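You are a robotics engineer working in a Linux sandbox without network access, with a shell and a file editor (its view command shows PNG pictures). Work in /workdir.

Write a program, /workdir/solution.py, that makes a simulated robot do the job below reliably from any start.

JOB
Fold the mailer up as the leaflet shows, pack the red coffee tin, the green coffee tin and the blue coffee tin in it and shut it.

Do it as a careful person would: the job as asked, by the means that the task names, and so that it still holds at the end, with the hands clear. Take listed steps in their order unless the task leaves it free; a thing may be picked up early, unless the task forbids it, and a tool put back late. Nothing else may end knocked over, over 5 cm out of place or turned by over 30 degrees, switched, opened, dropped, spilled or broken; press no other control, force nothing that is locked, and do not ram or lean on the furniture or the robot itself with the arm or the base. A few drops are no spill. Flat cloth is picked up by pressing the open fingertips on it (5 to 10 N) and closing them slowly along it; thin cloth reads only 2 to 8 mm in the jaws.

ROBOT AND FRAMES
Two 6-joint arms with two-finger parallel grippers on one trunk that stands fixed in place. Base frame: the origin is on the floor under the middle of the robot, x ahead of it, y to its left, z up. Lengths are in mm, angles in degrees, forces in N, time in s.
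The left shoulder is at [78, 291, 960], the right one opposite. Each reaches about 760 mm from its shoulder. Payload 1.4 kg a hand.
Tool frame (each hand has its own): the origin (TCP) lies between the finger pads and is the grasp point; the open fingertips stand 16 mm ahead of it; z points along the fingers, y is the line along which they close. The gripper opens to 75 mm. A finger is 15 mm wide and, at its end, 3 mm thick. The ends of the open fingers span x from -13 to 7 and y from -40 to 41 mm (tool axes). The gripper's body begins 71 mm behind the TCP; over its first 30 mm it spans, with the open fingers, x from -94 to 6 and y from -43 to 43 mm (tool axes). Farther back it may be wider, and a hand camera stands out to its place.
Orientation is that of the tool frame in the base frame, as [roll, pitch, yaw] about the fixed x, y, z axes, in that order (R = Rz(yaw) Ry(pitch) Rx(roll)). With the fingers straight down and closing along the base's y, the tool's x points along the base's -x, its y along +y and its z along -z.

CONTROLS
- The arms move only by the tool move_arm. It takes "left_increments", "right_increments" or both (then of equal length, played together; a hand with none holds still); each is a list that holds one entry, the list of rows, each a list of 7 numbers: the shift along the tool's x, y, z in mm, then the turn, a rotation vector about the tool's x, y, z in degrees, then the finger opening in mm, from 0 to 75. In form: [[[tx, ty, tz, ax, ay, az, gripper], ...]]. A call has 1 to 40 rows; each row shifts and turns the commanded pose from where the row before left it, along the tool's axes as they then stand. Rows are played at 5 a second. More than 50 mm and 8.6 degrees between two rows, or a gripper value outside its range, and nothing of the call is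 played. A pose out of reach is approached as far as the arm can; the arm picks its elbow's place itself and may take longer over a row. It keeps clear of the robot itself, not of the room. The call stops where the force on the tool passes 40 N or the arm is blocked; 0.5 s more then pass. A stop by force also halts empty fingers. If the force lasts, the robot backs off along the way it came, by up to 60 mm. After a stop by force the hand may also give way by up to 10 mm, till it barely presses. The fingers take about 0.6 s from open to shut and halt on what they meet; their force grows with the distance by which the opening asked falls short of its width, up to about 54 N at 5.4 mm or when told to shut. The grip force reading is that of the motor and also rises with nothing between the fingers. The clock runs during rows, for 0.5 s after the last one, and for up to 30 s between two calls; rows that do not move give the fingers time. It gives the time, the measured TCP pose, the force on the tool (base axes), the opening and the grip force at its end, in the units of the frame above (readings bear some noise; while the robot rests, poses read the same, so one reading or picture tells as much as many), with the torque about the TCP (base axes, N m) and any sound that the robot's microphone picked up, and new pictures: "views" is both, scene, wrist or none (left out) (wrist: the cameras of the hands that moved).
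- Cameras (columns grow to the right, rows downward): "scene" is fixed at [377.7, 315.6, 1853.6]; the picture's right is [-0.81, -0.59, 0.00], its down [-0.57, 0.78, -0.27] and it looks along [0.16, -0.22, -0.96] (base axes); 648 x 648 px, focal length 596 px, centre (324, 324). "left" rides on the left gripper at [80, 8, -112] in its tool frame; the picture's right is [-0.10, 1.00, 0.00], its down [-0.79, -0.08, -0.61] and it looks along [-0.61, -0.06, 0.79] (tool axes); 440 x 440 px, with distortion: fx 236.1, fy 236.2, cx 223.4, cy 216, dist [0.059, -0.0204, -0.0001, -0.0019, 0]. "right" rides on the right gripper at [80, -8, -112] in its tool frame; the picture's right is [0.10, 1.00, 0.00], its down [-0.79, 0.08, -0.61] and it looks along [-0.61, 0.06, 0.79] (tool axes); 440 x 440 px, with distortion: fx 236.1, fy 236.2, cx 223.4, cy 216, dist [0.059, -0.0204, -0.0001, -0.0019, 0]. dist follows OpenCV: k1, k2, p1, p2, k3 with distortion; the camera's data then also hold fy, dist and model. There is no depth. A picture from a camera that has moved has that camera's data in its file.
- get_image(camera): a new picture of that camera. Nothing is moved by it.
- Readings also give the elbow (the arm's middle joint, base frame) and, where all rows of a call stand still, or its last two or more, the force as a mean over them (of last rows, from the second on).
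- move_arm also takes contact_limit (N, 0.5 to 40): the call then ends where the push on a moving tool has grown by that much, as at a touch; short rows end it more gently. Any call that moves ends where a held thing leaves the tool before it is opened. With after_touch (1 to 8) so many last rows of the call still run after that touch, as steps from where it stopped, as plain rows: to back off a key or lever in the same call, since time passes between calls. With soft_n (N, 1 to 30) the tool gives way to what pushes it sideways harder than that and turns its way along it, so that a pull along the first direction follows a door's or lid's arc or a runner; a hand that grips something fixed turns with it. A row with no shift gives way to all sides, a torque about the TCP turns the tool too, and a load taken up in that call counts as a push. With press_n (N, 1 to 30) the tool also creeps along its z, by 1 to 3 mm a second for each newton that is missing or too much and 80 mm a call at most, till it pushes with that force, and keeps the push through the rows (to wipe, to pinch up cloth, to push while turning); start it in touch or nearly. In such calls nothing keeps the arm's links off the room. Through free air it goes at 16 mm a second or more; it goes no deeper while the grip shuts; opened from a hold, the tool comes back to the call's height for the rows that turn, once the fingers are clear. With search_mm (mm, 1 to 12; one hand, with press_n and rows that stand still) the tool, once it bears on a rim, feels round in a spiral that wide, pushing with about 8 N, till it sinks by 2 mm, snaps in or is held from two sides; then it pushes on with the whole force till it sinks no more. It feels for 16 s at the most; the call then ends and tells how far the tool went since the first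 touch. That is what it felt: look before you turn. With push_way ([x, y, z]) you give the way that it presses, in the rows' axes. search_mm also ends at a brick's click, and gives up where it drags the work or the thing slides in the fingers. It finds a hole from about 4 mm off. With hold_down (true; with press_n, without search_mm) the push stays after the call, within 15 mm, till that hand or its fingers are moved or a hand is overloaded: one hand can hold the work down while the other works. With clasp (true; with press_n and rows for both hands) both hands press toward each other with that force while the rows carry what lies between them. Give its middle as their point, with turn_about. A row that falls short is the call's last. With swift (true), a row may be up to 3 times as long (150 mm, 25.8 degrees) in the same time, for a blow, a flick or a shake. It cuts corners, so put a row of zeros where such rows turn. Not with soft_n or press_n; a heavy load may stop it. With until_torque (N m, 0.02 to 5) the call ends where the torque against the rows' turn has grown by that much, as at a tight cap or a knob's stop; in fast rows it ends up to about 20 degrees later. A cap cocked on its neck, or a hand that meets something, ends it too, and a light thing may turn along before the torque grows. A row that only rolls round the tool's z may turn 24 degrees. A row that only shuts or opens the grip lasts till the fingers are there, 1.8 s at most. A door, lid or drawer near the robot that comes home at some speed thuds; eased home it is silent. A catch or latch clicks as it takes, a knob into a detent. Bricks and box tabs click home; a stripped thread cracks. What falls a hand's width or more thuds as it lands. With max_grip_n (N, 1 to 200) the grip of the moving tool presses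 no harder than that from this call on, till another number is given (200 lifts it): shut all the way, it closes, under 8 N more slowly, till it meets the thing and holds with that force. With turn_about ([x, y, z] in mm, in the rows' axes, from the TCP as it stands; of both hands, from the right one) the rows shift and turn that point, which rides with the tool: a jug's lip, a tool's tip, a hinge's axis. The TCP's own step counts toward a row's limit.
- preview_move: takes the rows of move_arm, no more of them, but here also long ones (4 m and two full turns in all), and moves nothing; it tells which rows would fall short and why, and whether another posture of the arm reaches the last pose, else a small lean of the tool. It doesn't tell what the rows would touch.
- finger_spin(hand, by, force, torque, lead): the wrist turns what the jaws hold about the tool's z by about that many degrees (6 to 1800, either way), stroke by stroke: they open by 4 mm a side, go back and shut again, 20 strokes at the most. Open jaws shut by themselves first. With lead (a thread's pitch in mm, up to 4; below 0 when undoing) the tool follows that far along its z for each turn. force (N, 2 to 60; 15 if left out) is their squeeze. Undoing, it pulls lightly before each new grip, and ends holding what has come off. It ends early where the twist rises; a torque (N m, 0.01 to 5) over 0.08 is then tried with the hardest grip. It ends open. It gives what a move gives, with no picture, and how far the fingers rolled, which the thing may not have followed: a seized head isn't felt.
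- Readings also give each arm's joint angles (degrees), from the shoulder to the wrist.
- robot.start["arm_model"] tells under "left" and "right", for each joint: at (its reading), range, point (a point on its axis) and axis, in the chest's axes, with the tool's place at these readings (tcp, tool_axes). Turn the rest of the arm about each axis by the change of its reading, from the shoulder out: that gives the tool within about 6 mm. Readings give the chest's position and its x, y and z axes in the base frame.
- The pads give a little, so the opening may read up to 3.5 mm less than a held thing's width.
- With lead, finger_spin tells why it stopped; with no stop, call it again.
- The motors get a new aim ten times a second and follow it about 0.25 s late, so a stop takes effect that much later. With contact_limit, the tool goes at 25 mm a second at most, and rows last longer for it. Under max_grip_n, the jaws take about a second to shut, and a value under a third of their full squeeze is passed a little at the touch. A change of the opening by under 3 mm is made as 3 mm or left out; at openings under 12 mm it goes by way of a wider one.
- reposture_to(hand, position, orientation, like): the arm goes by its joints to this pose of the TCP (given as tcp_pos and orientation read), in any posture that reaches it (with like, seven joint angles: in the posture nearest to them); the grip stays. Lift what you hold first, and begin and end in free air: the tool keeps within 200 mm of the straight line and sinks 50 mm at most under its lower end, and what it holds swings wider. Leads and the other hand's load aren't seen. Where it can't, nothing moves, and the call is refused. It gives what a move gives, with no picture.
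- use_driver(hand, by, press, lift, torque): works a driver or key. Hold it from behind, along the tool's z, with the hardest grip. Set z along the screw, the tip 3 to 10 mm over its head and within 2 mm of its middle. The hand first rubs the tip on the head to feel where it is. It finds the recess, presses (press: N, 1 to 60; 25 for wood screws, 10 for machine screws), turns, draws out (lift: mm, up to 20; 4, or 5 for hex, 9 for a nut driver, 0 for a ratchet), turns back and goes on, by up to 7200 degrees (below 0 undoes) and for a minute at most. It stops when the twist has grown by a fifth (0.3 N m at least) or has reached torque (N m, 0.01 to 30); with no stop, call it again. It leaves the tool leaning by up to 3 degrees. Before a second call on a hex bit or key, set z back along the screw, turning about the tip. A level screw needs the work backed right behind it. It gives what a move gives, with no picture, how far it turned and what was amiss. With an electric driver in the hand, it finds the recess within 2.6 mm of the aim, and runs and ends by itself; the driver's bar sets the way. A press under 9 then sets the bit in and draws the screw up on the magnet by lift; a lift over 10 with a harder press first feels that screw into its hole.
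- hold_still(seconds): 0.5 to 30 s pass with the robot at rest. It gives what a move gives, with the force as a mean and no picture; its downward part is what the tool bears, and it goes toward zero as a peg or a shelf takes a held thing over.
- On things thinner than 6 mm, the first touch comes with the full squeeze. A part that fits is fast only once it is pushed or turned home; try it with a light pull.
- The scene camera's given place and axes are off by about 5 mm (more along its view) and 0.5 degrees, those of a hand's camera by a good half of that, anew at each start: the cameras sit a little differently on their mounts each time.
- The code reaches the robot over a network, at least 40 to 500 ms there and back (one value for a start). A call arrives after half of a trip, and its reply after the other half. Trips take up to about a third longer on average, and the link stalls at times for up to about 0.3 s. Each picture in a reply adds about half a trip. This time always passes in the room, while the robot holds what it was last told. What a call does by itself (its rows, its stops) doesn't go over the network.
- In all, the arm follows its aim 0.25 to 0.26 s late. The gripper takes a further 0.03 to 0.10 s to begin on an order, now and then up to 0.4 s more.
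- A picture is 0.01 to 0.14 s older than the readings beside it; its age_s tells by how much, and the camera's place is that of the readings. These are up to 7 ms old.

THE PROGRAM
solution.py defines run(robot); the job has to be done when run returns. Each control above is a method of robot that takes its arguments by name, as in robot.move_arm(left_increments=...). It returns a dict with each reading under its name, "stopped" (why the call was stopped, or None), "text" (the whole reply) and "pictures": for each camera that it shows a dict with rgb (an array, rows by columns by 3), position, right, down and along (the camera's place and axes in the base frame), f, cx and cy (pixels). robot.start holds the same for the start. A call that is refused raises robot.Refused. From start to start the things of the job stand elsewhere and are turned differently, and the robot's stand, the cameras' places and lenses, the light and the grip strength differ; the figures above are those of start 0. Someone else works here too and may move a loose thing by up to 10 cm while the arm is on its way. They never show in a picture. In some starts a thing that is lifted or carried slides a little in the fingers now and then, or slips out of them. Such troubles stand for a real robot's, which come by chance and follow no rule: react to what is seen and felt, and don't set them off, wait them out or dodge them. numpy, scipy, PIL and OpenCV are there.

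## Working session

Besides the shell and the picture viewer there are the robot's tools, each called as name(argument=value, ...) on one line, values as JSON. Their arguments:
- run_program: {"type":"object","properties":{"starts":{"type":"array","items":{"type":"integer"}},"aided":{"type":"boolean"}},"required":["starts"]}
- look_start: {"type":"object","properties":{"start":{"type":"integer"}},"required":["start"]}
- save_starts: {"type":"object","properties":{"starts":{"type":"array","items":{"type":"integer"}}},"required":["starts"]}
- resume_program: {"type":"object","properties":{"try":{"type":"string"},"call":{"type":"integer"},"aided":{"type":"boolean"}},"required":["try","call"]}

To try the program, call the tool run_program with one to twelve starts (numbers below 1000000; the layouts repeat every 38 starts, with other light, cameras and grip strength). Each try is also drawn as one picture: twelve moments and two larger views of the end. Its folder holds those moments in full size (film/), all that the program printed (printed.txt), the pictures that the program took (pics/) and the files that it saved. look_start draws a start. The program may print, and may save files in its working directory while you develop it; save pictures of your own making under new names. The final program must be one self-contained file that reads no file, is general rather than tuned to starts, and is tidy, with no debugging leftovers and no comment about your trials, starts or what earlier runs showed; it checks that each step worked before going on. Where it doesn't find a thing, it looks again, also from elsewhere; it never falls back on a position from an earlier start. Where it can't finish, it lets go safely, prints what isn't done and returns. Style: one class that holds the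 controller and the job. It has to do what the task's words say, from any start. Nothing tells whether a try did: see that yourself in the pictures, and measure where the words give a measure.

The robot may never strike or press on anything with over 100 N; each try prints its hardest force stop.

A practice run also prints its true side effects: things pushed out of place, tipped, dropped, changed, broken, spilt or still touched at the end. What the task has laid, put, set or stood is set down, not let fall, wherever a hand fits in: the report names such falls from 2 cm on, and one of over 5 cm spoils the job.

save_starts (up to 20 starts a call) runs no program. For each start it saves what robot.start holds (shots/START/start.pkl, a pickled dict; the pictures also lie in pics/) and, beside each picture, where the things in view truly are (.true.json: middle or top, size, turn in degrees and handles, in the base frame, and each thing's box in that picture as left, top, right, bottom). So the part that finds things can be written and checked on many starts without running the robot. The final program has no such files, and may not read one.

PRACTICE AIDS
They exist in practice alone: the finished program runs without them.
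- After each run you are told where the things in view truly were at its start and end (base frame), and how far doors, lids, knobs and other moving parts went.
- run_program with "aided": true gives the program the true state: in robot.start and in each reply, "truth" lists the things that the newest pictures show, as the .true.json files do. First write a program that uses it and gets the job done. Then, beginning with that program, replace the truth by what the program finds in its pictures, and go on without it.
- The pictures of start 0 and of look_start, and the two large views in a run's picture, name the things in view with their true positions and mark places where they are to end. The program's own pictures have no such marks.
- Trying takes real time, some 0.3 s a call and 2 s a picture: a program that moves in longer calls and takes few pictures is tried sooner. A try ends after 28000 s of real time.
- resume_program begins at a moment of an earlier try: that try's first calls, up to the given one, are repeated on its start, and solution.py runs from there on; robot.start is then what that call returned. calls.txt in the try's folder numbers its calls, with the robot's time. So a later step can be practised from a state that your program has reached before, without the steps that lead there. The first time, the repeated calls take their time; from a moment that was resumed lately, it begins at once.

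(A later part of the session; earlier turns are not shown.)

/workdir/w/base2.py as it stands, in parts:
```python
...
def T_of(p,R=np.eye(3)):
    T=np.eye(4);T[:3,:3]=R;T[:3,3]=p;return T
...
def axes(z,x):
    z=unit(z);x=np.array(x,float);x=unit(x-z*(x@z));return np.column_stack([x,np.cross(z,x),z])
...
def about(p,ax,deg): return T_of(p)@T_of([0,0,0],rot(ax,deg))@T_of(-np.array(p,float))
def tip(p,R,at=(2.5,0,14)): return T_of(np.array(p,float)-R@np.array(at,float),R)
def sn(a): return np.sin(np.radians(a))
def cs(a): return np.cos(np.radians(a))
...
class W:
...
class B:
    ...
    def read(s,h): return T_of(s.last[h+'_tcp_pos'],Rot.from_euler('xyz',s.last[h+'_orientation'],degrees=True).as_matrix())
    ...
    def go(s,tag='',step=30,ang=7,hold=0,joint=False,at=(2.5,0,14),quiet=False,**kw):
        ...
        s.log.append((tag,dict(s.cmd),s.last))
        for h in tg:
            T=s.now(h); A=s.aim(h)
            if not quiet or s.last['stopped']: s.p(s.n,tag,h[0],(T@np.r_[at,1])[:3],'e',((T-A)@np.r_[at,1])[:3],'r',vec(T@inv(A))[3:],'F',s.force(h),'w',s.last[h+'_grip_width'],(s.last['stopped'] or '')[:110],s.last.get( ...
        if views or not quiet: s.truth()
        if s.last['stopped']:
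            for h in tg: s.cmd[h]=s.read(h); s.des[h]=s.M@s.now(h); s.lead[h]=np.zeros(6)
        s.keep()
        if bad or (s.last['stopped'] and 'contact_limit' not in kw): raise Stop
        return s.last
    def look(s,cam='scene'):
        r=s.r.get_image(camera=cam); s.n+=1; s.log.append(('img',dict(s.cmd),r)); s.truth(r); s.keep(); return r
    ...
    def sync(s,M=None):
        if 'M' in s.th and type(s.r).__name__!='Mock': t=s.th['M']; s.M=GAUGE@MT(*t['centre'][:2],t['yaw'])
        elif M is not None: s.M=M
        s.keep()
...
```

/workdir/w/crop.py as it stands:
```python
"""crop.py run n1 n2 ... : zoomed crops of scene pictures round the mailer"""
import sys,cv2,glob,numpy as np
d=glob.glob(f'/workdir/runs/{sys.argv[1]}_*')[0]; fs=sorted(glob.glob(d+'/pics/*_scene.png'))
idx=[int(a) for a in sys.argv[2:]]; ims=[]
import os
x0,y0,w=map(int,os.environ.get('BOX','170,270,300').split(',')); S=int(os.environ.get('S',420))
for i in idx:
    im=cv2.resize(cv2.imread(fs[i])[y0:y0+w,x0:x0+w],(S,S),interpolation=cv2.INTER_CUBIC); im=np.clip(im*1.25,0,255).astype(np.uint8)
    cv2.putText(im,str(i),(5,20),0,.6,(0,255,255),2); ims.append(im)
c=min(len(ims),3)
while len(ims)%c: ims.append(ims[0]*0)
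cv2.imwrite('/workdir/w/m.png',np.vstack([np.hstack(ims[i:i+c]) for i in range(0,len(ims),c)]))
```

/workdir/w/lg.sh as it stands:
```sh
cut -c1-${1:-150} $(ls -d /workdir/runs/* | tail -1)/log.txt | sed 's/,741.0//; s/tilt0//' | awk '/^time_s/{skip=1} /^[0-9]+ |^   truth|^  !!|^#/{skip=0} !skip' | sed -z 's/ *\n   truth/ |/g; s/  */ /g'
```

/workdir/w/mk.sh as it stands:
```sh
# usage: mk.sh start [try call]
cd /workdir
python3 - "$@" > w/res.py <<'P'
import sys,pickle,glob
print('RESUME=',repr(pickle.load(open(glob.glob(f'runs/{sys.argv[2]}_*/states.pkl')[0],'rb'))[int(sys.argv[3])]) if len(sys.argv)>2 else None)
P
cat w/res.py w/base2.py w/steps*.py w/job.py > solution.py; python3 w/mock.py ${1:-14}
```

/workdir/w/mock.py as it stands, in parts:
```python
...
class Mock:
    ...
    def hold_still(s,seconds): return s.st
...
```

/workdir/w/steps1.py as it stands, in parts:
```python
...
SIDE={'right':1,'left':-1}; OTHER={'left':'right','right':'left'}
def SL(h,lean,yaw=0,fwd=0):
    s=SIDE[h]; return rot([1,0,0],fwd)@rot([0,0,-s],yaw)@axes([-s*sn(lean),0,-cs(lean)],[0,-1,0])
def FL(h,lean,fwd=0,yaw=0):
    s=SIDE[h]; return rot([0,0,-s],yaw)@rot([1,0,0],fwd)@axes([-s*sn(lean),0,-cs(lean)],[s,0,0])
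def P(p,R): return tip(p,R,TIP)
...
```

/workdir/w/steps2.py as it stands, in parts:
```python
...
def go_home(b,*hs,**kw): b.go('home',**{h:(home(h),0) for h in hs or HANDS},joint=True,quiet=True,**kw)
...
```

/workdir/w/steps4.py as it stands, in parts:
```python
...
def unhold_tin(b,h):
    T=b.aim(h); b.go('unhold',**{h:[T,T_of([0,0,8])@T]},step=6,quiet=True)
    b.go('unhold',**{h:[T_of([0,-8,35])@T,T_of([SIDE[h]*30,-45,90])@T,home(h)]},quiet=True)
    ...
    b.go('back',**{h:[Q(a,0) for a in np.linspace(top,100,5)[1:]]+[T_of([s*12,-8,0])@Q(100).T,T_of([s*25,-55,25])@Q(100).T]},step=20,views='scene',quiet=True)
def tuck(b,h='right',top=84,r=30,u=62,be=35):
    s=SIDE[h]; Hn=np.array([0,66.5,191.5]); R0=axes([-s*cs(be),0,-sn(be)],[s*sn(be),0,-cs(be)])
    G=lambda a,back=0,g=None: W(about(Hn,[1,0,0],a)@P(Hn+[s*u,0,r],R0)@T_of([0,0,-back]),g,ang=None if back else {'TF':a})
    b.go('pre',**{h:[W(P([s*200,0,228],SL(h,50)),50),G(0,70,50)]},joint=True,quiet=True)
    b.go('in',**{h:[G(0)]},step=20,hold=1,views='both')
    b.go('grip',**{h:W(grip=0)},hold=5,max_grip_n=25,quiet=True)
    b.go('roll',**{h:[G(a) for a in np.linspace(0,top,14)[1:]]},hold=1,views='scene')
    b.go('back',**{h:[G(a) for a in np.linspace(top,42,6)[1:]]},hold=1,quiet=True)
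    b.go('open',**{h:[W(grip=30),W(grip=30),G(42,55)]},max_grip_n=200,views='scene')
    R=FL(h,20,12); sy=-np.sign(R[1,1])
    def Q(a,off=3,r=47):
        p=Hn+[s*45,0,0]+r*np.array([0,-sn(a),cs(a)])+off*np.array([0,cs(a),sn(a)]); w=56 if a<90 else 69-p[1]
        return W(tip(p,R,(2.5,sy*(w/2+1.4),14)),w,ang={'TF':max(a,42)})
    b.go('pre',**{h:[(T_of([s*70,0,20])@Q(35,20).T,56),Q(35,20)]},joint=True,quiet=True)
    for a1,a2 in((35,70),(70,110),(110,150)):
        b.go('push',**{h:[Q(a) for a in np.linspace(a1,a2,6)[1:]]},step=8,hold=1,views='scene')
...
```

View /workdir/w/m.png

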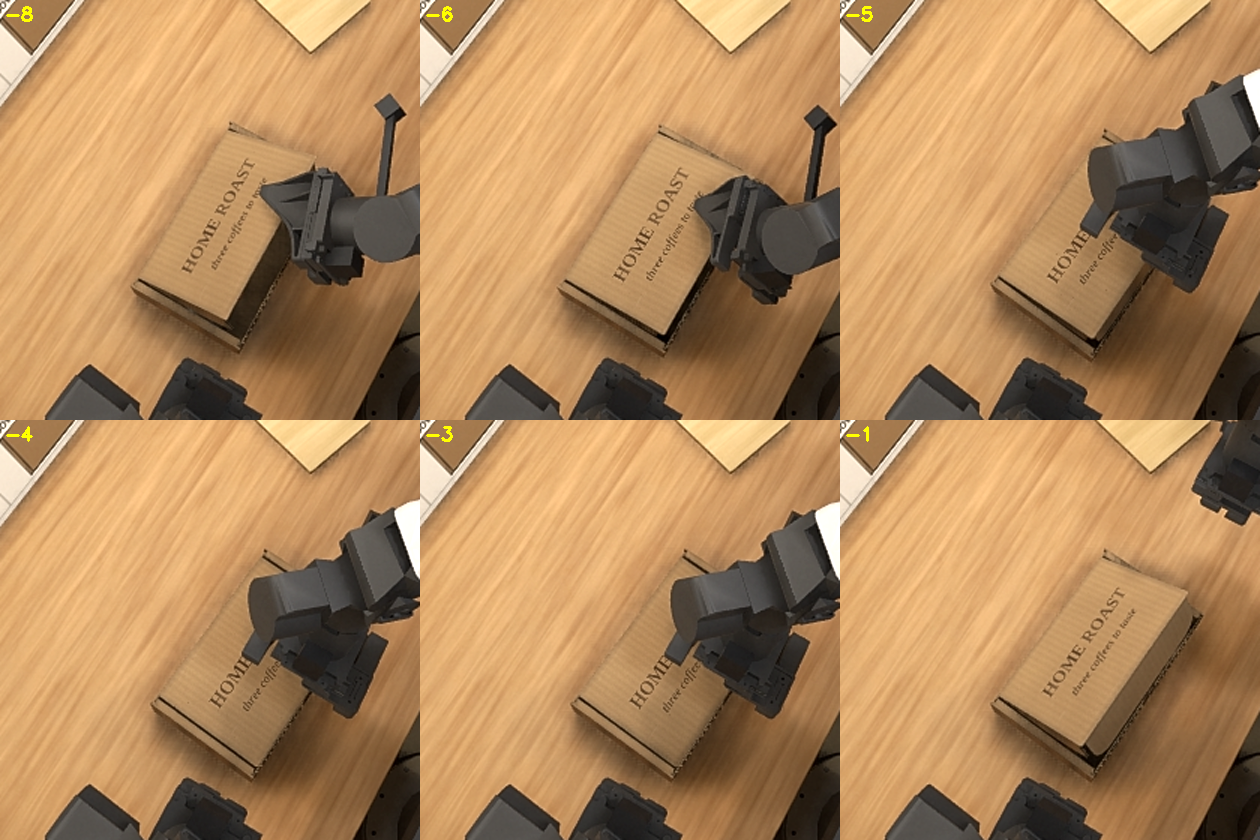

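```bash
cd /workdir; python3 - <<'E'
s=open('w/steps4.py').read()
s=s[:s.index('def tuck')]+'''def tuck(b,h='right',r=30,u=62,be=35):
    s=SIDE[h]; Hn=np.array([0,66.5,191.5]); R0=axes([-s*cs(be),0,-sn(be)],[s*sn(be),0,-cs(be)])
    G=lambda a,L=0,back=0,g=None: W(about([0,66.5,64.5],[1,0,0],L)@about(Hn,[1,0,0],a)@P(Hn+[s*u,0,r],R0)@T_of([0,0,-back]),g,ang=None if back else {'TF':a,'L':L})
    b.go('pre',**{h:[W(P([s*200,0,228],SL(h,50)),50),G(0,0,70,50)]},joint=True,quiet=True)
    b.go('in',**{h:[G(0)]},step=20,hold=1,views='both')
    b.go('grip',**{h:W(grip=0)},hold=5,max_grip_n=25,quiet=True)
    b.go('roll',**{h:[G(a) for a in np.linspace(0,70,11)[1:]]+[G(85,-5),G(95,-12),G(103,-18)]},hold=1,views='scene')
    b.go('back',**{h:[G(90,-10),G(70,0),G(52,3)]},hold=1,views='scene')
    b.go('open',**{h:[W(grip=36),W(grip=36),G(52,0,55)]},max_grip_n=200,views='scene')
def shut(b,h='right',TOP=115,r=43):
    u=35*SIDE[h]; Hn=np.array([66.5,64.5]); d=lambda a: np.array([-sn(a),cs(a)]); nb=lambda a: np.array([cs(a),sn(a)]); sy=np.sign(FL(h,0)[1,1])
    def G(L,TF,lean,c,off=3,F=0):
        p=Hn+127*d(L)+r*d(L+TF)+off*nb(L+TF); w=(3+c-(p-Hn)@nb(L))/cs(L-lean)-2.8; at=(2.5,-sy*(w/2+1.4),14)
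        return W(tip([u,*p],FL(h,20,lean),at),w,np.r_[0,-F*d(L)-(2.2 if F else 0)*nb(L)],at,ang={'L':L,'TF':max(TF,52)})
    def Q(L,fwd,w=75,F=0,s=87):
        at=(2.5,sy*(w/2+1.4),14)
        return W(tip([u,*(Hn+s*d(L)+3*nb(L))],FL(h,20,fwd),at),w,-F*np.r_[0,nb(L)],at,ang={'L':L,'TF':100})
    A=G(-3,52,14,14,22)
    b.go('pre',**{h:[(T_of([SIDE[h]*70,0,10])@A.T,A.grip),A]},joint=True,quiet=True)
    b.go('land',**{h:[G(-3,52,12,14)]},step=6,hold=1,views='scene')
    b.go('push',**{h:[G(4,56,10,12,F=3),G(12,64,9,10,F=5),G(22,80,8,9,F=5)]},step=6,hold=1,views='scene')
    b.go('push',**{h:[G(30,100,8,6,F=5),G(36,TOP,8,0,F=4)]},step=6,hold=1,views='scene')
    b.go('lid',**{h:[G(L,TOP,L-28,0,F=3) for L in(44,52,58)]},step=6,ang=4,hold=1,views='scene')
    b.go('enter',**{h:[G(L,TOP,L-28,0,F=2) for L in(63,68)]},step=5,ang=4,hold=1,views='scene')
    b.go('free',**{h:[Q(69,30,50,3),Q(70,18,60,4),Q(72,5,75,4)]},step=5,ang=4,hold=1,views='scene')
    b.go('home',**{h:[Q(L,5,F=5) for L in(78,84,88)]},step=5,hold=1,views='scene')
    b.go('press',**{h:[Q(89,5,F=14)]},step=5,hold=3,views='scene')
    b.go('off',**{h:[Q(89,5),Q(80,5),Q(50,5),T_of([SIDE[h]*120,0,60])@Q(50,5).T]},step=8,views='scene')
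'''
open('w/steps4.py','w').write(s)
E
cat > w/job.py <<'E'
def job(b):
    b.sync(); tuck(b); unhold_tin(b,'left'); shut(b); go_home(b); b.r.hold_still(seconds=10); b.look()
E
sh w/mk.sh 14 046 247
```

```text
near grip/r TF:-1@0
near roll/r TF:-1@8 RWG:0@12
near back/r TF:-1@2
near land/r TF:2@0
near push/r TF:2@0
near push/r TF:6@0 L:1@1
near lid/r L:1@0
near enter/r L:2@1
near free/r L:4@0
near off/r L:5@2
mock time 57
```

resume_program(try="runs/046_start14", call=247, aided=true)

```text
start 14: the program ran to its end; ended at 711 s after 12 calls; force stops 0; side effects: mailer flap is still touched; picture: runs/047_start14/film.png
truly, at the start (base frame, mm): mailer middle [353.0, 66.0, 741.0], turned -102.0 degrees; coffee tin middle [488.0, -280.0, 768.0], turned 64.0 degrees; mailer inside top [357.0, 65.0, 743.0], turned -102.0 degrees; coffee tin middle [579.0, -307.0, 768.0], turned 73.0 degrees; coffee tin middle [670.0, -334.0, 768.0], turned 82.0 degrees; mailer front wall middle [258.0, 86.0, 741.0], turned to 0.0 degrees (shut 90.0, open 0.0); mailer right front ear middle [231.0, -46.0, 741.0], turned to -0.0 degrees (shut 90.0, open 0.0); mailer right outer wall middle [324.0, -71.0, 741.0], turned to 0.0 degrees (shut 90.0, open 0.0); mailer right wall top middle [317.0, -106.0, 741.0], turned to 0.0 degrees (shut 90.0, open 0.0); mailer right inner wall middle [310.0, -139.0, 741.0], turned to 0.0 degrees (shut 90.0, open 0.0); mailer back wall middle [449.0, 45.0, 741.0], turned to -0.0 degrees (shut 90.0, open 0.0); mailer right back ear middle [420.0, -86.0, 741.0], turned to 0.0 degrees (shut 90.0, open 0.0); mailer left front ear middle [286.0, 217.0, 741.0], turned to -0.0 degrees (shut 90.0, open 0.0); mailer left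 outer wall middle [382.0, 202.0, 741.0], turned to 0.0 degrees (shut 90.0, open 0.0); mailer left wall top middle [389.0, 237.0, 741.0], turned to 0.0 degrees (shut 90.0, open 0.0); mailer left back ear middle [476.0, 177.0, 741.0], turned to 0.0 degrees (shut 90.0, open 0.0)
truly, at the end (base frame, mm): mailer middle [422.0, 50.0, 741.0], turned -84.0 degrees; coffee tin middle [404.0, 102.0, 761.0], turned 141.0 degrees; coffee tin middle [416.0, -13.0, 761.0], turned 143.0 degrees; coffee tin middle [428.0, 50.0, 761.0], turned 152.0 degrees; mailer tuck flap middle [364.0, 44.0, 868.0], turned to 77.8 degrees (shut 90.0, open 0.0); mailer lid middle [436.0, 51.0, 845.0], turned to 49.9 degrees (shut 90.0, open 0.0); mailer right lid wing middle [430.0, -46.0, 828.0], turned to 92.2 degrees (shut 90.0, open 0.0); mailer right wall top middle [432.0, -55.0, 805.0], turned to 80.8 degrees (shut 90.0, open 0.0); mailer front wall middle [355.0, 44.0, 773.0], turned to 89.5 degrees (shut 90.0, open 0.0); mailer right front ear middle [395.0, -58.0, 772.0], turned to 89.6 degrees (shut 90.0, open 0.0); mailer right inner wall middle [432.0, -51.0, 775.0], turned to 98.5 degrees (shut 90.0, open 0.0); mailer right outer wall middle [432.0, -58.0, 773.0], turned to 89.6 degrees (shut 90.0, open 0.0); mailer left lid wing middle [411.0, 146.0, 828.0], turned to 91.4 degrees (shut 90.0, open 0.0); mailer back wall middle [487.0, 56.0, 773.0], turned to 91.2 degrees (shut 90.0, open 0.0); mailer left wall top middle [412.0, 155.0, 805.0], turned to 80.3 degrees (shut 90.0, open 0.0); mailer left outer wall middle [411.0, 158.0, 773.0], turned to 89.6 degrees (shut 90.0, open 0.0)
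truly, parts that move: mailer front wall turns from 90 (shut) to 0 (open) degrees: 0 at the start, 0 to 89.5 on the way, 89.5 at the end; mailer right front ear turns from 90 (shut) to 0 (open) degrees: -0 at the start, -0 to 89.6 on the way, 89.6 at the end; mailer right outer wall turns from 90 (shut) to 0 (open) degrees: 0 at the start, 0 to 89.6 on the way, 89.6 at the end; mailer right wall top turns from 90 (shut) to 0 (open) degrees: 0 at the start, 0 to 80.8 on the way, 80.8 at the end; mailer right inner wall turns from 90 (shut) to 0 (open) degrees: 0 at the start, 0 to 98.5 on the way, 98.5 at the end; mailer back wall turns from 90 (shut) to 0 (open) degrees: -0 at the start, -0 to 91.2 on the way, 91.2 at the end; mailer right back ear turns from 90 (shut) to 0 (open) degrees: 0 at the start, 0 to 0 on the way, 0 at the end; mailer left front ear turns from 90 (shut) to 0 (open) degrees: -0 at the start, -0 to -0 on the way, -0 at the end
```

```bash
cd /workdir; sh w/lg.sh 190 | sed 's/ r \[[^]]*\] F/ F/'; BOX=170,250,280 python3 w/crop.py 047 -3 -2 -1
```

```text
249 in r [63 67 221] e [0.7 1.0 -1.0] F [-0.5 2.5 1.3] w 50.0 | @0,-0,-0 L=-1
251 roll r [62 74 193] e [-0.1 -1.9 4.6] F [4.4 -4.6 5.1] w 2.5 | @-1,1,1 BW=85 L=-8 TF=98
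252 back r [63 35 210] e [0.5 -0.7 1.8] F [-0.6 0.9 0.3] w 2.5 | @-1,1,1 BW=90 L=4 TF=51
253 open r [108 18.8 229] e [0.5 0.8 -0.3] F [-1.9 2.0 -1.2] w 36.5 | @-1,1,1 L=1 TF=50
257 land r [35 67 228] e [0.4 -0.2 1.0] F [0.7 1.2 1.3] w 48.5 | @-1,1,1
258 push r [40 -0.9 175] e [4.8 -4.6 -4.8] F [-1.3 0.9 3.8] w 52.2 | @-1,1,1 BW=91 L=27 TF=77
259 push r [41 -18.6 131] e [6.0 -11.2 -3.2] F [-0.2 -0.7 1.3] w 46.0 stopped in row 9 (right hand): the held thing left the tool; the commanded pose is now the measured o | @-4,16,5 L=50 TF=78
# calls 259
```

View /workdir/w/m.png

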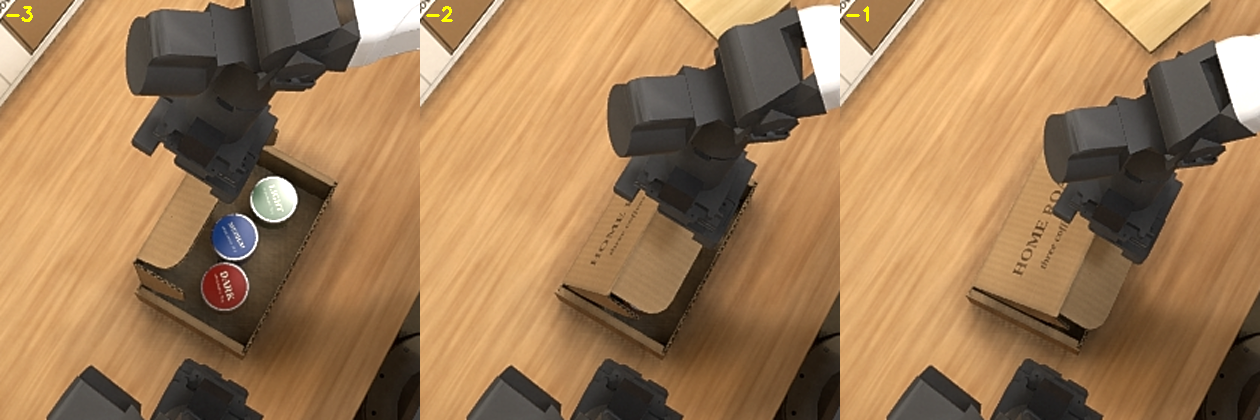

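```bash
cd /workdir; python3 - <<'E'
s=open('w/steps4.py').read()
i=s.index("    A=G(-3,52"); j=s.index("    b.go('home'")
s=s[:i]+'''    A=G(1,50,14,14,22)
    b.go('pre',**{h:[(T_of([SIDE[h]*70,0,10])@A.T,A.grip),A]},joint=True,quiet=True)
    b.go('push',**{h:[G(1,50,12,14),G(4,56,11,12,F=3),G(8,72,9,10,F=5),G(12,92,7,7,F=5)]},step=6,hold=1,views='scene')
    b.go('push',**{h:[G(15,106,5,3,F=5),G(17,TOP,3,-1,F=5)]},step=6,hold=1,views='scene')
    unhold_tin(b,OTHER[h])
    b.go('lid',**{h:[G(L,TOP,L-14,-1,F=4) for L in(28,40)]},step=6,ang=4,hold=1,views='scene')
    b.go('lid',**{h:[G(L,TOP,L-14,-1,F=3) for L in(50,58)]},step=6,ang=4,hold=1,views='scene')
    b.go('enter',**{h:[G(L,TOP,L-14,-1,F=2) for L in(63,68)]},step=5,ang=4,hold=1,views='scene')
    b.go('free',**{h:[Q(70,40,44,3),Q(72,25,52,4),Q(74,5,75,4)]},step=5,ang=4,hold=1,views='scene')
'''+s[j:]
s=s.replace("-F*d(L)-(2.2 if F else 0)*nb(L)","-F*d(L)").replace("TOP=115,r=43","TOP=119,r=45").replace("F=0,s=87","F=0,s=96")
open('w/steps4.py','w').write(s)
b=open('w/base2.py').read().replace("(s.last['stopped'] and 'contact_limit' not in kw)","(s.last['stopped'] and 'contact_limit' not in kw and 'left the tool' not in s.last['stopped'])")
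open('w/base2.py','w').write(b)
E
cat > w/job.py <<'E'
def job(b):
    b.sync(); shut(b); go_home(b); b.r.hold_still(seconds=10); b.look()
E
sh w/mk.sh 14 047 253
```

```text
near push/r TF:4@1
near push/r L:-1@1 TF:-1@0
near unhold/l LWG:5@1
near lid/r L:-1@1 TF:0@1
near lid/r L:-1@1 TF:0@1
near enter/r L:-1@1 TF:0@1
near free/r L:0@0 TF:3@0
near off/r L:4@2
mock time 39
```

resume_program(try="runs/047_start14", call=253, aided=true)

```text
start 14: the program ran to its end; ended at 743 s after 15 calls; force stops 0; side effects: none; picture: runs/048_start14/film.png
truly, at the start (base frame, mm): mailer middle [353.0, 66.0, 741.0], turned -102.0 degrees; coffee tin middle [488.0, -280.0, 768.0], turned 64.0 degrees; mailer inside top [357.0, 65.0, 743.0], turned -102.0 degrees; coffee tin middle [579.0, -307.0, 768.0], turned 73.0 degrees; coffee tin middle [670.0, -334.0, 768.0], turned 82.0 degrees; mailer front wall middle [258.0, 86.0, 741.0], turned to 0.0 degrees (shut 90.0, open 0.0); mailer right front ear middle [231.0, -46.0, 741.0], turned to -0.0 degrees (shut 90.0, open 0.0); mailer right outer wall middle [324.0, -71.0, 741.0], turned to 0.0 degrees (shut 90.0, open 0.0); mailer right wall top middle [317.0, -106.0, 741.0], turned to 0.0 degrees (shut 90.0, open 0.0); mailer right inner wall middle [310.0, -139.0, 741.0], turned to 0.0 degrees (shut 90.0, open 0.0); mailer back wall middle [449.0, 45.0, 741.0], turned to -0.0 degrees (shut 90.0, open 0.0); mailer right back ear middle [420.0, -86.0, 741.0], turned to 0.0 degrees (shut 90.0, open 0.0); mailer left front ear middle [286.0, 217.0, 741.0], turned to -0.0 degrees (shut 90.0, open 0.0); mailer left outer wall middle [382.0, 202.0, 741.0], turned to 0.0 degrees (shut 90.0,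 open 0.0); mailer left wall top middle [389.0, 237.0, 741.0], turned to 0.0 degrees (shut 90.0, open 0.0); mailer left back ear middle [476.0, 177.0, 741.0], turned to 0.0 degrees (shut 90.0, open 0.0)
truly, at the end (base frame, mm): mailer middle [401.0, 43.0, 741.0], turned -90.0 degrees; coffee tin middle [391.0, 97.0, 761.0], turned 135.0 degrees; coffee tin middle [389.0, -19.0, 761.0], turned 137.0 degrees; coffee tin middle [408.0, 42.0, 761.0], turned 146.0 degrees; mailer right wall top middle [400.0, -62.0, 805.0], turned to 80.8 degrees (shut 90.0, open 0.0); mailer left wall top middle [402.0, 149.0, 805.0], turned to 80.3 degrees (shut 90.0, open 0.0); mailer right outer wall middle [400.0, -65.0, 773.0], turned to 89.6 degrees (shut 90.0, open 0.0); mailer right inner wall middle [400.0, -58.0, 775.0], turned to 98.5 degrees (shut 90.0, open 0.0); mailer right lid wing middle [400.0, -53.0, 779.0], turned to 92.1 degrees (shut 90.0, open 0.0); mailer left outer wall middle [402.0, 152.0, 773.0], turned to 89.6 degrees (shut 90.0, open 0.0); mailer left inner wall middle [402.0, 145.0, 775.0], turned to 99.0 degrees (shut 90.0, open 0.0); mailer left lid wing middle [401.0, 140.0, 779.0], turned to 91.2 degrees (shut 90.0, open 0.0); mailer right back ear middle [436.0, -62.0, 771.0], turned to 89.6 degrees (shut 90.0, open 0.0); mailer lid middle [401.0, 43.0, 802.0], turned to 90.8 degrees (shut 90.0, open 0.0); mailer front wall middle [334.0, 44.0, 773.0], turned to 89.2 degrees (shut 90.0, open 0.0); mailer tuck flap middle [337.0, 44.0, 772.0], turned to 88.8 degrees (shut 90.0, open 0.0)
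truly, parts that move: mailer front wall turns from 90 (shut) to 0 (open) degrees: 0 at the start, 0 to 89.5 on the way, 89.2 at the end; mailer right front ear turns from 90 (shut) to 0 (open) degrees: -0 at the start, -0 to -0 on the way, -0 at the end; mailer right outer wall turns from 90 (shut) to 0 (open) degrees: 0 at the start, 0 to 89.6 on the way, 89.6 at the end; mailer right wall top turns from 90 (shut) to 0 (open) degrees: 0 at the start, 0 to 80.8 on the way, 80.8 at the end; mailer right inner wall turns from 90 (shut) to 0 (open) degrees: 0 at the start, 0 to 98.5 on the way, 98.5 at the end; mailer back wall turns from 90 (shut) to 0 (open) degrees: -0 at the start, -0 to 91.2 on the way, 91.2 at the end; mailer right back ear turns from 90 (shut) to 0 (open) degrees: 0 at the start, 0 to 89.6 on the way, 89.6 at the end; mailer left front ear turns from 90 (shut) to 0 (open) degrees: -0 at the start, -0 to -0 on the way, -0 at the end
```

```bash
cd /workdir; sh w/lg.sh 190 | sed 's/ r \[[^]]*\] F/ F/'; BOX=170,250,280 python3 w/crop.py 048 1 4 -1
```

```text
255 push r [37 26 181] e [2.4 2.6 -2.7] F [-2.6 2.2 6.0] w 52.5 | @0,-0,-0 BW=91 L=14 TF=98
256 push r [38 23 157] e [2.7 4.7 0.6] F [2.1 -2.2 3.1] w 41.5 | @0,-0,-0 TF=124
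259 lid r [35 -4.2 137] e [0.3 10.0 6.3] F [-0.5 1.0 3.1] w 41.8 | @0,-0,-0 L=31 TF=130
260 lid r [36 -24 110] e [1.4 6.2 7.4] F [1.3 -0.6 2.9] w 41.8 | @0,-0,-0 L=51
261 enter r [36 -31 92] e [0.6 5.0 7.4] F [1.5 0.1 3.2] w 41.8 | @0,2,-0 L=62
262 free r [37 -66 88] e [2.0 -2.8 -2.5] F [2.9 -1.1 2.6] w 75.0 | @3,-5,-2 L=74 TF=101
263 home r [37 -71 65] e [2.4 -3.0 -2.7] F [-1.0 1.1 2.6] w 75.0 | @4,-6,-2 L=89 TF=91
264 press r [40 -73 61] e [5.4 -5.3 -5.0] F [-0.5 0.2 11.2] w 75.0 | @4,-6,-2 L=91 TF=89
265 off r [157 -43 184] e [2.1 0.7 -1.4] F [-0.6 1.4 0.1] w 75.0 | @4,-6,-2 | @4,-6,-2
# calls 267
```

View /workdir/w/m.png

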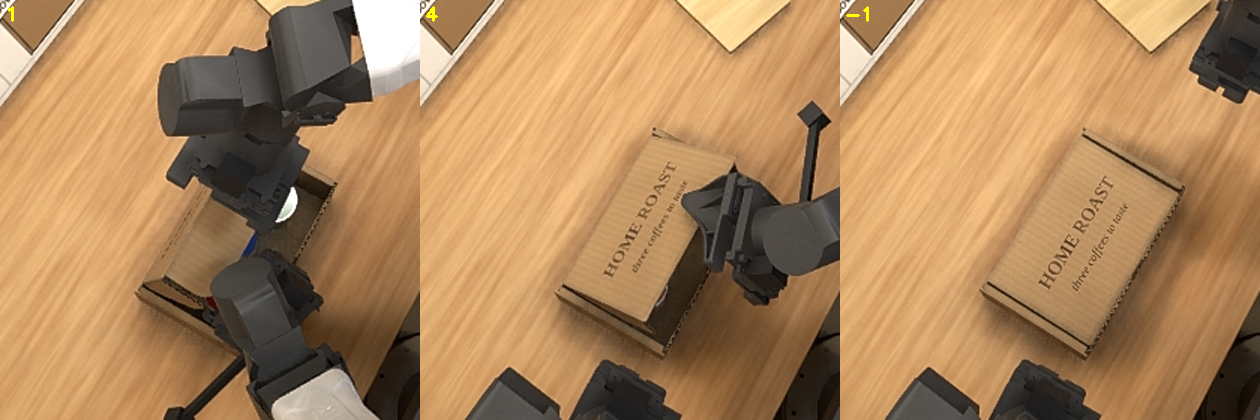

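```bash
cd /workdir; mkdir -p w/aided; cp w/steps*.py w/base2.py w/aided/; cat w/flat.py w/rect.py; cat w/t9.py w/t10.py; ls runs | tr '\n' ' '
```

```text
import numpy as np, cv2
from scipy.spatial.transform import Rotation as Rot
from scipy.optimize import least_squares
from scipy import ndimage as ndi
HALF=[(10,-128.7),(105,-128.7),(108,-127),(143,-124.5),(166,-112),(166,-69),(171.4,-66),(171.4,-62.5),(238,-60),(238,60),(171.4,62.5),(171.4,66),(166,69),(166,112),(143,124.5),(108,127),(99,130.5),(112,137),(130,153),(143,172),(150,188),(150,232),(97,251),(97,256.5),(92,256.5),(92,295),(86,308),(73,313.5)]
OUT=np.array(HALF+[(-u,v) for u,v in HALF[::-1]],float)
CRE=[((-95,-66.5),(95,-66.5)),((-95,66.5),(95,66.5)),((-90,129.5),(90,129.5)),((-85,256.5),(85,256.5))]
SLOT=[]
for s in(1,-1):
    CRE+=[((s*108.3,-18),(s*108.3,18)),((s*105,-122),(s*105,-74)),((s*105,74),(s*105,122)),((s*97.2,138),(s*97.2,248)),((s*174.8,-56),(s*174.8,56))]
    SLOT+=[((s*101.3,24),(s*101.3,47)),((s*101.3,-47),(s*101.3,-24)),((s*113,67.3),(s*160,67.3)),((s*113,-67.3),(s*160,-67.3))]
def samples(step=10):
    P=[];N=[];K=[]
    segs=[(OUT[i],OUT[(i+1)%len(OUT)],0) for i in range(len(OUT))]+[(a,b,1) for a,b in CRE]+[(a,b,2) for a,b in SLOT]
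    for a,b,k in segs:
        a=np.array(a,float);b=np.array(b,float);L=np.linalg.norm(b-a)
        if L<18.5 : continue
        n=int(round(L/step)); t=(b-a)/L
        for i in range(n): P.append(a+(b-a)*(i+.5)/n);N.append([t[1],-t[0]]);K.append(k)
    return np.array(P),np.array(N),np.array(K)
SP,SN,SK=samples()
def camT(pic):
    T=np.eye(4); R=np.column_stack([pic['right'],pic['down'],pic['along']]); u,_,v=np.linalg.svd(R); T[:3,:3]=u@v; T[:3,3]=pic['position']; return T
def project(pic,C,P):
    c=(P-C[:3,3])@C[:3,:3]; z=np.maximum(c[...,2],1)
    x=np.clip(c[...,0]/z,-1.5,1.5); y=np.clip(c[...,1]/z,-1.5,1.5)
    if 'dist' in pic:
        k1,k2,p1,p2,k3=pic['dist']; r2=x*x+y*y; rr=np.minimum(r2,2); g=1+k1*rr+k2*rr*rr+k3*rr**3
        x,y=x*g+2*p1*x*y+p2*(r2+2*x*x),y*g+p1*(r2+2*y*y)+2*p2*x*y
    return np.stack([pic['f']*x+pic['cx']-.5,pic.get('fy',pic['f'])*y+pic['cy']-.5],-1)
def feats(pic):
    im=cv2.GaussianBlur(pic['rgb'].astype(np.float32),(0,0),0.6)+4
    lum=np.log(im.sum(2)); sat=np.log(im[...,0]/im[...,2])
    ok=(cv2.GaussianBlur(sat,(0,0),1.2)>0.25)&(im.sum(2)>110)
    ok=cv2.morphologyEx(ok.astype(np.uint8),cv2.MORPH_CLOSE,np.ones((7,7),np.uint8))
    ok=cv2.erode(ok,np.ones((5,5),np.uint8),borderValue=0)
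    return np.dstack([lum,sat,ok.astype(np.float32)])
def P3(p,z=3.): return np.concatenate([p,np.full(p.shape[:-1]+(1,),z)],-1)
def sample(F,q):
    sh=q.shape[:-1]; q=q.reshape(sh[0],-1,2).astype(np.float32)
    return cv2.remap(F,q[...,0],q[...,1],cv2.INTER_LINEAR,borderValue=0).reshape(*sh,-1)
def scores(pic,F,C,rng):
    d=np.arange(-rng-8,rng+8.01,0.5); t=np.arange(-4,4.1,1.)
    TT=np.stack([-SN[:,1],SN[:,0]],1)
    G=SP[:,None,None]+SN[:,None,None]*d[None,:,None,None]+TT[:,None,None]*t[None,None,:,None]
    V=sample(F,project(pic,C,P3(G))); ok=V[...,2].min(2)>.99; lum=V[...,0].mean(2); sat=V[...,1].mean(2)
    e=ndi.gaussian_filter1d(sat,3,1,order=1)*7.5/0.12
    r=ndi.gaussian_filter1d(lum,5,1,order=2)*25/0.03
    r2=ndi.gaussian_filter1d(lum,3,1,order=2)*9/0.06
    S=np.where(SK[:,None]==0,e,np.where(SK[:,None]==1,r,r2))
    S=np.where(ndi.minimum_filter1d(ok,21,1),S,0)
    return d[16:-16],S[:,16:-16]
def delta(x):
    T=np.eye(4);T[:3,:3]=Rot.from_rotvec(np.radians(x[3:])).as_matrix();T[:3,3]=x[:3];return T
def coarse(pic,F,C,rng=50,arng=8):
    s=2.; U,V=np.meshgrid(np.arange(-250-rng,250+rng+1,s),np.arange(-140-rng,325+rng+1,s))
    I=sample(F,project(pic,C,P3(np.stack([U,V],-1)))); ok=cv2.erode((I[...,2]>.99).astype(np.uint8),np.ones((7,7),np.uint8))
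    gx=ndi.gaussian_filter(I[...,1],1,order=(0,1))*ok*2.5/.12; gy=ndi.gaussian_filter(I[...,1],1,order=(1,0))*ok*2.5/.12
    rx=ndi.gaussian_filter(I[...,0],(2,1.3),order=(0,2))*ok*1.7/.03; ry=ndi.gaussian_filter(I[...,0],(1.3,2),order=(2,0))*ok*1.7/.03
    M=[ndi.gaussian_filter(np.clip(a,-1,1),1).astype(np.float32) for a in(gx,gy)]+[ndi.gaussian_filter(np.clip(a,0,1),1).astype(np.float32) for a in(rx,ry)]
    best=(-1e9,)
    for a in np.arange(-arng,arng+.1,1.):
        c,sn=np.cos(np.radians(a)),np.sin(np.radians(a)); R=np.array([[c,-sn],[sn,c]]); p=SP@R.T; n=SN@R.T
        ix=np.clip(np.round((p[:,0]+250)/s).astype(int),0,250); iy=np.clip(np.round((p[:,1]+140)/s).astype(int),0,232)
        tot=0
        for m,w in zip(M,[n[:,0]*(SK==0),n[:,1]*(SK==0),n[:,0]**2*(SK>0),n[:,1]**2*(SK>0)]):
            t=np.zeros((233,251),np.float32); np.add.at(t,(iy,ix),w); tot=tot+cv2.matchTemplate(m,t,cv2.TM_CCORR)
        j,i=np.unravel_index(tot.argmax(),tot.shape)
        if tot.max()>best[0]: best=(tot.max(),i*s-rng,j*s-rng,a)
    return np.linalg.inv(delta([best[1],best[2],0,0,0,best[3]]))@C,best
def fit(pic,C0,sig=(30,30,30,8,8,8),do_coarse=True):
    """C0: camera in the blank's frame (z=0 table)."""
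    F=feats(pic); C=C0;b=None
    if do_coarse: C,b=coarse(pic,F,C0)
    for rng in(14,10,7,5,3,3):
        d,S=scores(pic,F,C,rng); W=np.clip(S,0,1.5)*np.exp(-.5*(d/rng)**2)+1e-3*S
        j=W.argmax(1); i=np.arange(len(j)); w=np.clip(S[i,j],0,1); use=(w>.3)&(j>0)&(j<len(d)-1)
        j=np.clip(j,1,len(d)-2); a,m,c=S[i,j-1],S[i,j],S[i,j+1]; off=d[j]+0.5*np.clip(.5*(a-c)/np.minimum(a-2*m+c,-1e-6),-2,2)
        q=project(pic,C,P3(SP+SN*off[:,None]))[use]; TT=np.stack([-SN[:,1],SN[:,0]],1)
        t=(project(pic,C,P3(SP+TT))-project(pic,C,P3(SP)))[use]; n=np.stack([t[:,1],-t[:,0]],1)/np.linalg.norm(t,axis=1)[:,None]
        P=P3(SP[use]); ww=w[use]
        D=np.linalg.inv(C0)@C; x0=np.r_[D[:3,3],np.degrees(Rot.from_matrix(D[:3,:3]).as_rotvec())]
        def res(x): return np.r_[((project(pic,C0@delta(x),P)-q)*n).sum(1)*ww,x/np.array(sig)]
        r=least_squares(res,x0,loss='cauchy',f_scale=max(.7,rng/4)); C=C0@delta(r.x)
    e=r.fun[:-6]/ww
    return C,dict(n=use.sum(),inl=(abs(e)<1).sum(),rms=np.sqrt(np.mean(np.minimum(e*e,4))),b=b,off=off,use=use,cov=np.linalg.inv(r.jac.T@r.jac))
def blankT(c,yaw): return delta([c[0],c[1],740,0,0,yaw])
def draw(pic,C,s=2):
    im=cv2.resize(pic['rgb'][:,:,::-1],None,fx=s,fy=s,interpolation=cv2.INTER_CUBIC)
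    for p in project(pic,C,P3(SP)): cv2.circle(im,tuple(int(v) for v in (p+.5)*s),1,(255,0,0),-1)
    return im
import pickle,cv2,numpy as np,json
def proj(pic,P):
    d=P-pic['position']; c=np.stack([d@pic['right'],d@pic['down'],d@pic['along']],-1)
    x=c[...,0]/c[...,2]; y=c[...,1]/c[...,2]
    if 'dist' in pic:
        k1,k2,p1,p2,k3=pic['dist']; r2=x*x+y*y; g=1+k1*r2+k2*r2*r2+k3*r2**3
        x,y=x*g+2*p1*x*y+p2*(r2+2*x*x),y*g+p1*(r2+2*y*y)+2*p2*x*y
    return np.stack([pic['f']*x+pic['cx'],pic.get('fy',pic['f'])*y+pic['cy']],-1)
def rect(pic,c,yaw,s=2,ur=(-270,270),vr=(-160,350),z=743):
    a=np.radians(yaw); U,V=np.meshgrid(np.arange(ur[0],ur[1],1/s),np.arange(vr[1],vr[0],-1/s))
    P=np.stack([c[0]+U*np.cos(a)-V*np.sin(a),c[1]+U*np.sin(a)+V*np.cos(a),U*0+z],-1)
    q=proj(pic,P).astype(np.float32)-0.5
    return cv2.remap(pic['rgb'][:,:,::-1].copy(),q[...,0],q[...,1],cv2.INTER_CUBIC)
if __name__=='__main__':
    # average of all scene pictures, aligned by ECC
    ims=[]
    for s in range(38):
        d=pickle.load(open(f'shots/{s}/start.pkl','rb'))
        m=[t for t in json.load(open(f'shots/{s}/pics/000_scene.true.json'))['things'] if t['name']=='mailer'][0]
        ims.append(rect(d['pictures']['scene'],m['centre'],m['yaw']))
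    log=pickle.load(open('runs/003_start13/log.pkl','rb'))
    ref=rect(log[2][2]['pictures']['scene'],[360,104],-84)
    cv2.imwrite('w/r0.png',np.hstack([ref,ims[22]]))
import sys;sys.path.insert(0,'w')
RESUME=None
exec(open('w/base2.py').read())
import flat
def apex(pic,q):
    x0,y0=int(q[0])-22,int(q[1])-20
    g=pic['rgb'][y0:y0+46,x0:x0+45].astype(np.float32).sum(2)
    fg=np.percentile(g[-8:],10); bg=np.median(g[:8])
    if bg<2*fg+30: return None
    n,lab=cv2.connectedComponents(cv2.morphologyEx((g<fg+.4*(bg-fg)).astype(np.uint8),cv2.MORPH_OPEN,np.ones((3,3),np.uint8)))
    if n<2 or not lab[-1].any(): return None
    m=(lab==np.bincount(lab[-1][lab[-1]>0]).argmax()).astype(np.uint8); top=np.nonzero(m.any(1))[0][0]
    if top<4 or top>34: return None
    near=cv2.dilate(m,np.ones((5,5),np.uint8))>0; ring=(cv2.dilate(m,np.ones((9,9),np.uint8))>0)&~near; ring[top+8:]=False
    bg=np.median(g[ring]); fg=np.median(g[top+3:top+10][cv2.erode(m,np.ones((3,3),np.uint8))[top+3:top+10]>0])
    a=np.clip((bg-g)/(bg-fg),0,1)*near; c=np.r_[0,np.cumsum(a.sum(1))]
    A=45*(pic['f']/236)**2
    y=np.interp(A,c+np.arange(len(c))*1e-6,np.arange(len(c))); w=np.clip(y-np.arange(len(a)),0,1)[:,None]*a
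    return np.array([x0+(w*np.arange(45)).sum()/w.sum(),y0+(w*np.arange(46)[:,None]).sum()/w.sum()])
if __name__=='__main__':
  out={h:[] for h in HANDS}
  for s in range(38):
    d=pickle.load(open(f'shots/{s}/start.pkl','rb'))
    for h in HANDS:
        pic=d['pictures'][h]; T=T_of(d[h+'_tcp_pos'],Rot.from_euler('xyz',d[h+'_orientation'],degrees=True).as_matrix()); X=inv(T)@flat.camT(pic); w=d[h+'_grip_width']
        P=np.array([[6,k*(w/2+1.4),13] for k in(1,-1)]); q=flat.project(pic,X,P); a=[apex(pic,x) for x in q]
        if any(x is None for x in a): continue
        out[h].append((np.array(a)-q).ravel())
        if s<3: print(s,h,X[:3,3],pic['f'],pic['cx'],pic['cy'],out[h][-1])
  for h in HANDS:
    o=np.array(out[h]); print(h,len(o),'mean',o.mean(0),'sd',o.std(0),'diff',(o[:,:2]-o[:,2:]).mean(0),(o[:,:2]-o[:,2:]).std(0),'max',abs(o-o.mean(0)).max(0))
import sys;sys.path.insert(0,'w')
from t9 import *
from scipy.optimize import least_squares
np.set_printoptions(precision=2)
out=pickle.load(open('w/cal.pkl','rb'))
for run,M0 in(('004_start13',MT(360,104,-84)),('004_start14',MT(353,66,-102))):
    log=pickle.load(open(f'runs/{run}/log.pkl','rb')); tips={h:[] for h in HANDS}
    for e in log:
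        r=e[-1]
        for h in HANDS:
            pic=(r.get('pictures') or {}).get(h)
            if pic is None or h+'_tcp_pos' not in r: continue
            T=T_of(r[h+'_tcp_pos'],Rot.from_euler('xyz',r[h+'_orientation'],degrees=True).as_matrix()); X=inv(T)@flat.camT(pic); w=r[h+'_grip_width']
            P=np.array([[5.3,k*(w/2+1.8),12.4] for k in(1,-1)]); a=[apex(pic,x) for x in flat.project(pic,X,P)]
            if all(x is not None for x in a): tips[h].append((pic,X,P,np.array(a)))
    for h in HANDS: print(h,len(tips[h]),np.std([t[3].ravel() for t in tips[h]],0),np.mean([(t[3]-flat.project(t[0],t[1],t[2])).ravel() for t in tips[h]],0))
    data={h:[d for d in out[(run,h)] if d[2]['inl']>105] for h in HANDS}
    for wt in(0,1):
        S=np.r_[20,20,3,[2,2,2,2,2,4,2,2,3,.3,.3,.3]*2]
        def res(x,raw=False):
            r=[]
            for k,h in enumerate(HANDS):
                p=x[3+12*k:][:12]
                for d in data[h]:
                    Tt=inv(M0@delta([x[0],x[1],0,0,0,x[2]]))@fk(h,ik(h,d[0])[0]+p[:6]); C=Tt@inv(d[0])@d[3]@delta(p[6:])
                    Cm=inv(M0)@d[1]@inv(d[0])@d[3]
                    e=vec(inv(C)@Cm); L=np.linalg.cholesky(inv(d[2]['cov']*2+np.diag([.3]*3+[.01]*3)))
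                    r.append((Cm@inv(C)@Tt[:,3]-Tt[:,3])[:3] if raw else L.T@e)
                if not raw: r.append(wt*np.median([(a-flat.project(pic,X@delta(p[6:]),P)).ravel() for pic,X,P,a in tips[h]],0)/.4)
            return np.array(r) if raw else np.r_[np.concatenate(r),x/S]
        r=least_squares(res,np.zeros(27),x_scale=S,loss='soft_l1'); e=res(r.x,True)
        print(run,wt,round(r.cost,1),np.sqrt((e**2).mean(0)),'M',r.x[:3]); print('  L',r.x[3:15]); print('  R',r.x[15:])
003_start13 004_start13 004_start14 005_start14 006_start14 007_start14 008_start14 009_start14 010_start14 011_start14 012_start14 013_start14 014_start14 015_start14 016_start14 017_start14 018_start14 019_start14 020_start14 021_start14 022_start14 023_start14 024_start14 025_start14 026_start14 027_start14 028_start14 029_start14 030_start14 031_start14 032_start14 033_start14 034_start14 035_start14 036_start14 037_start14 038_start14 039_start14 040_start14 041_start14 042_start14 043_start14 044_start14 045_start14 046_start14 047_start14 048_start14 
```

```bash
cd /workdir; python3 w/lay.py >/dev/null; python3 -c "
import json
print(json.dumps(json.load(open('shots/3/pics/000_scene.true.json')))[:200]); print([ (t['name'],t.get('size')) for t in json.load(open('shots/3/pics/000_scene.true.json'))['things'] if 'mailer' not in t['name']])"
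```

```text
{"time_s": 0.0, "things": [{"name": "mailer", "centre": [435.0, 203.0, 741.0], "size": [216.0, 133.0, 3.0], "yaw": -103.0, "tilt": 0, "foot_top_z": [740.0, 743.0], "box": [209, 366, 333, 450]}, {"name
[('coffee tin', [55.0, 55.0, 37.0]), ('coffee tin', [55.0, 55.0, 37.0]), ('coffee tin', [55.0, 55.0, 37.0])]
```

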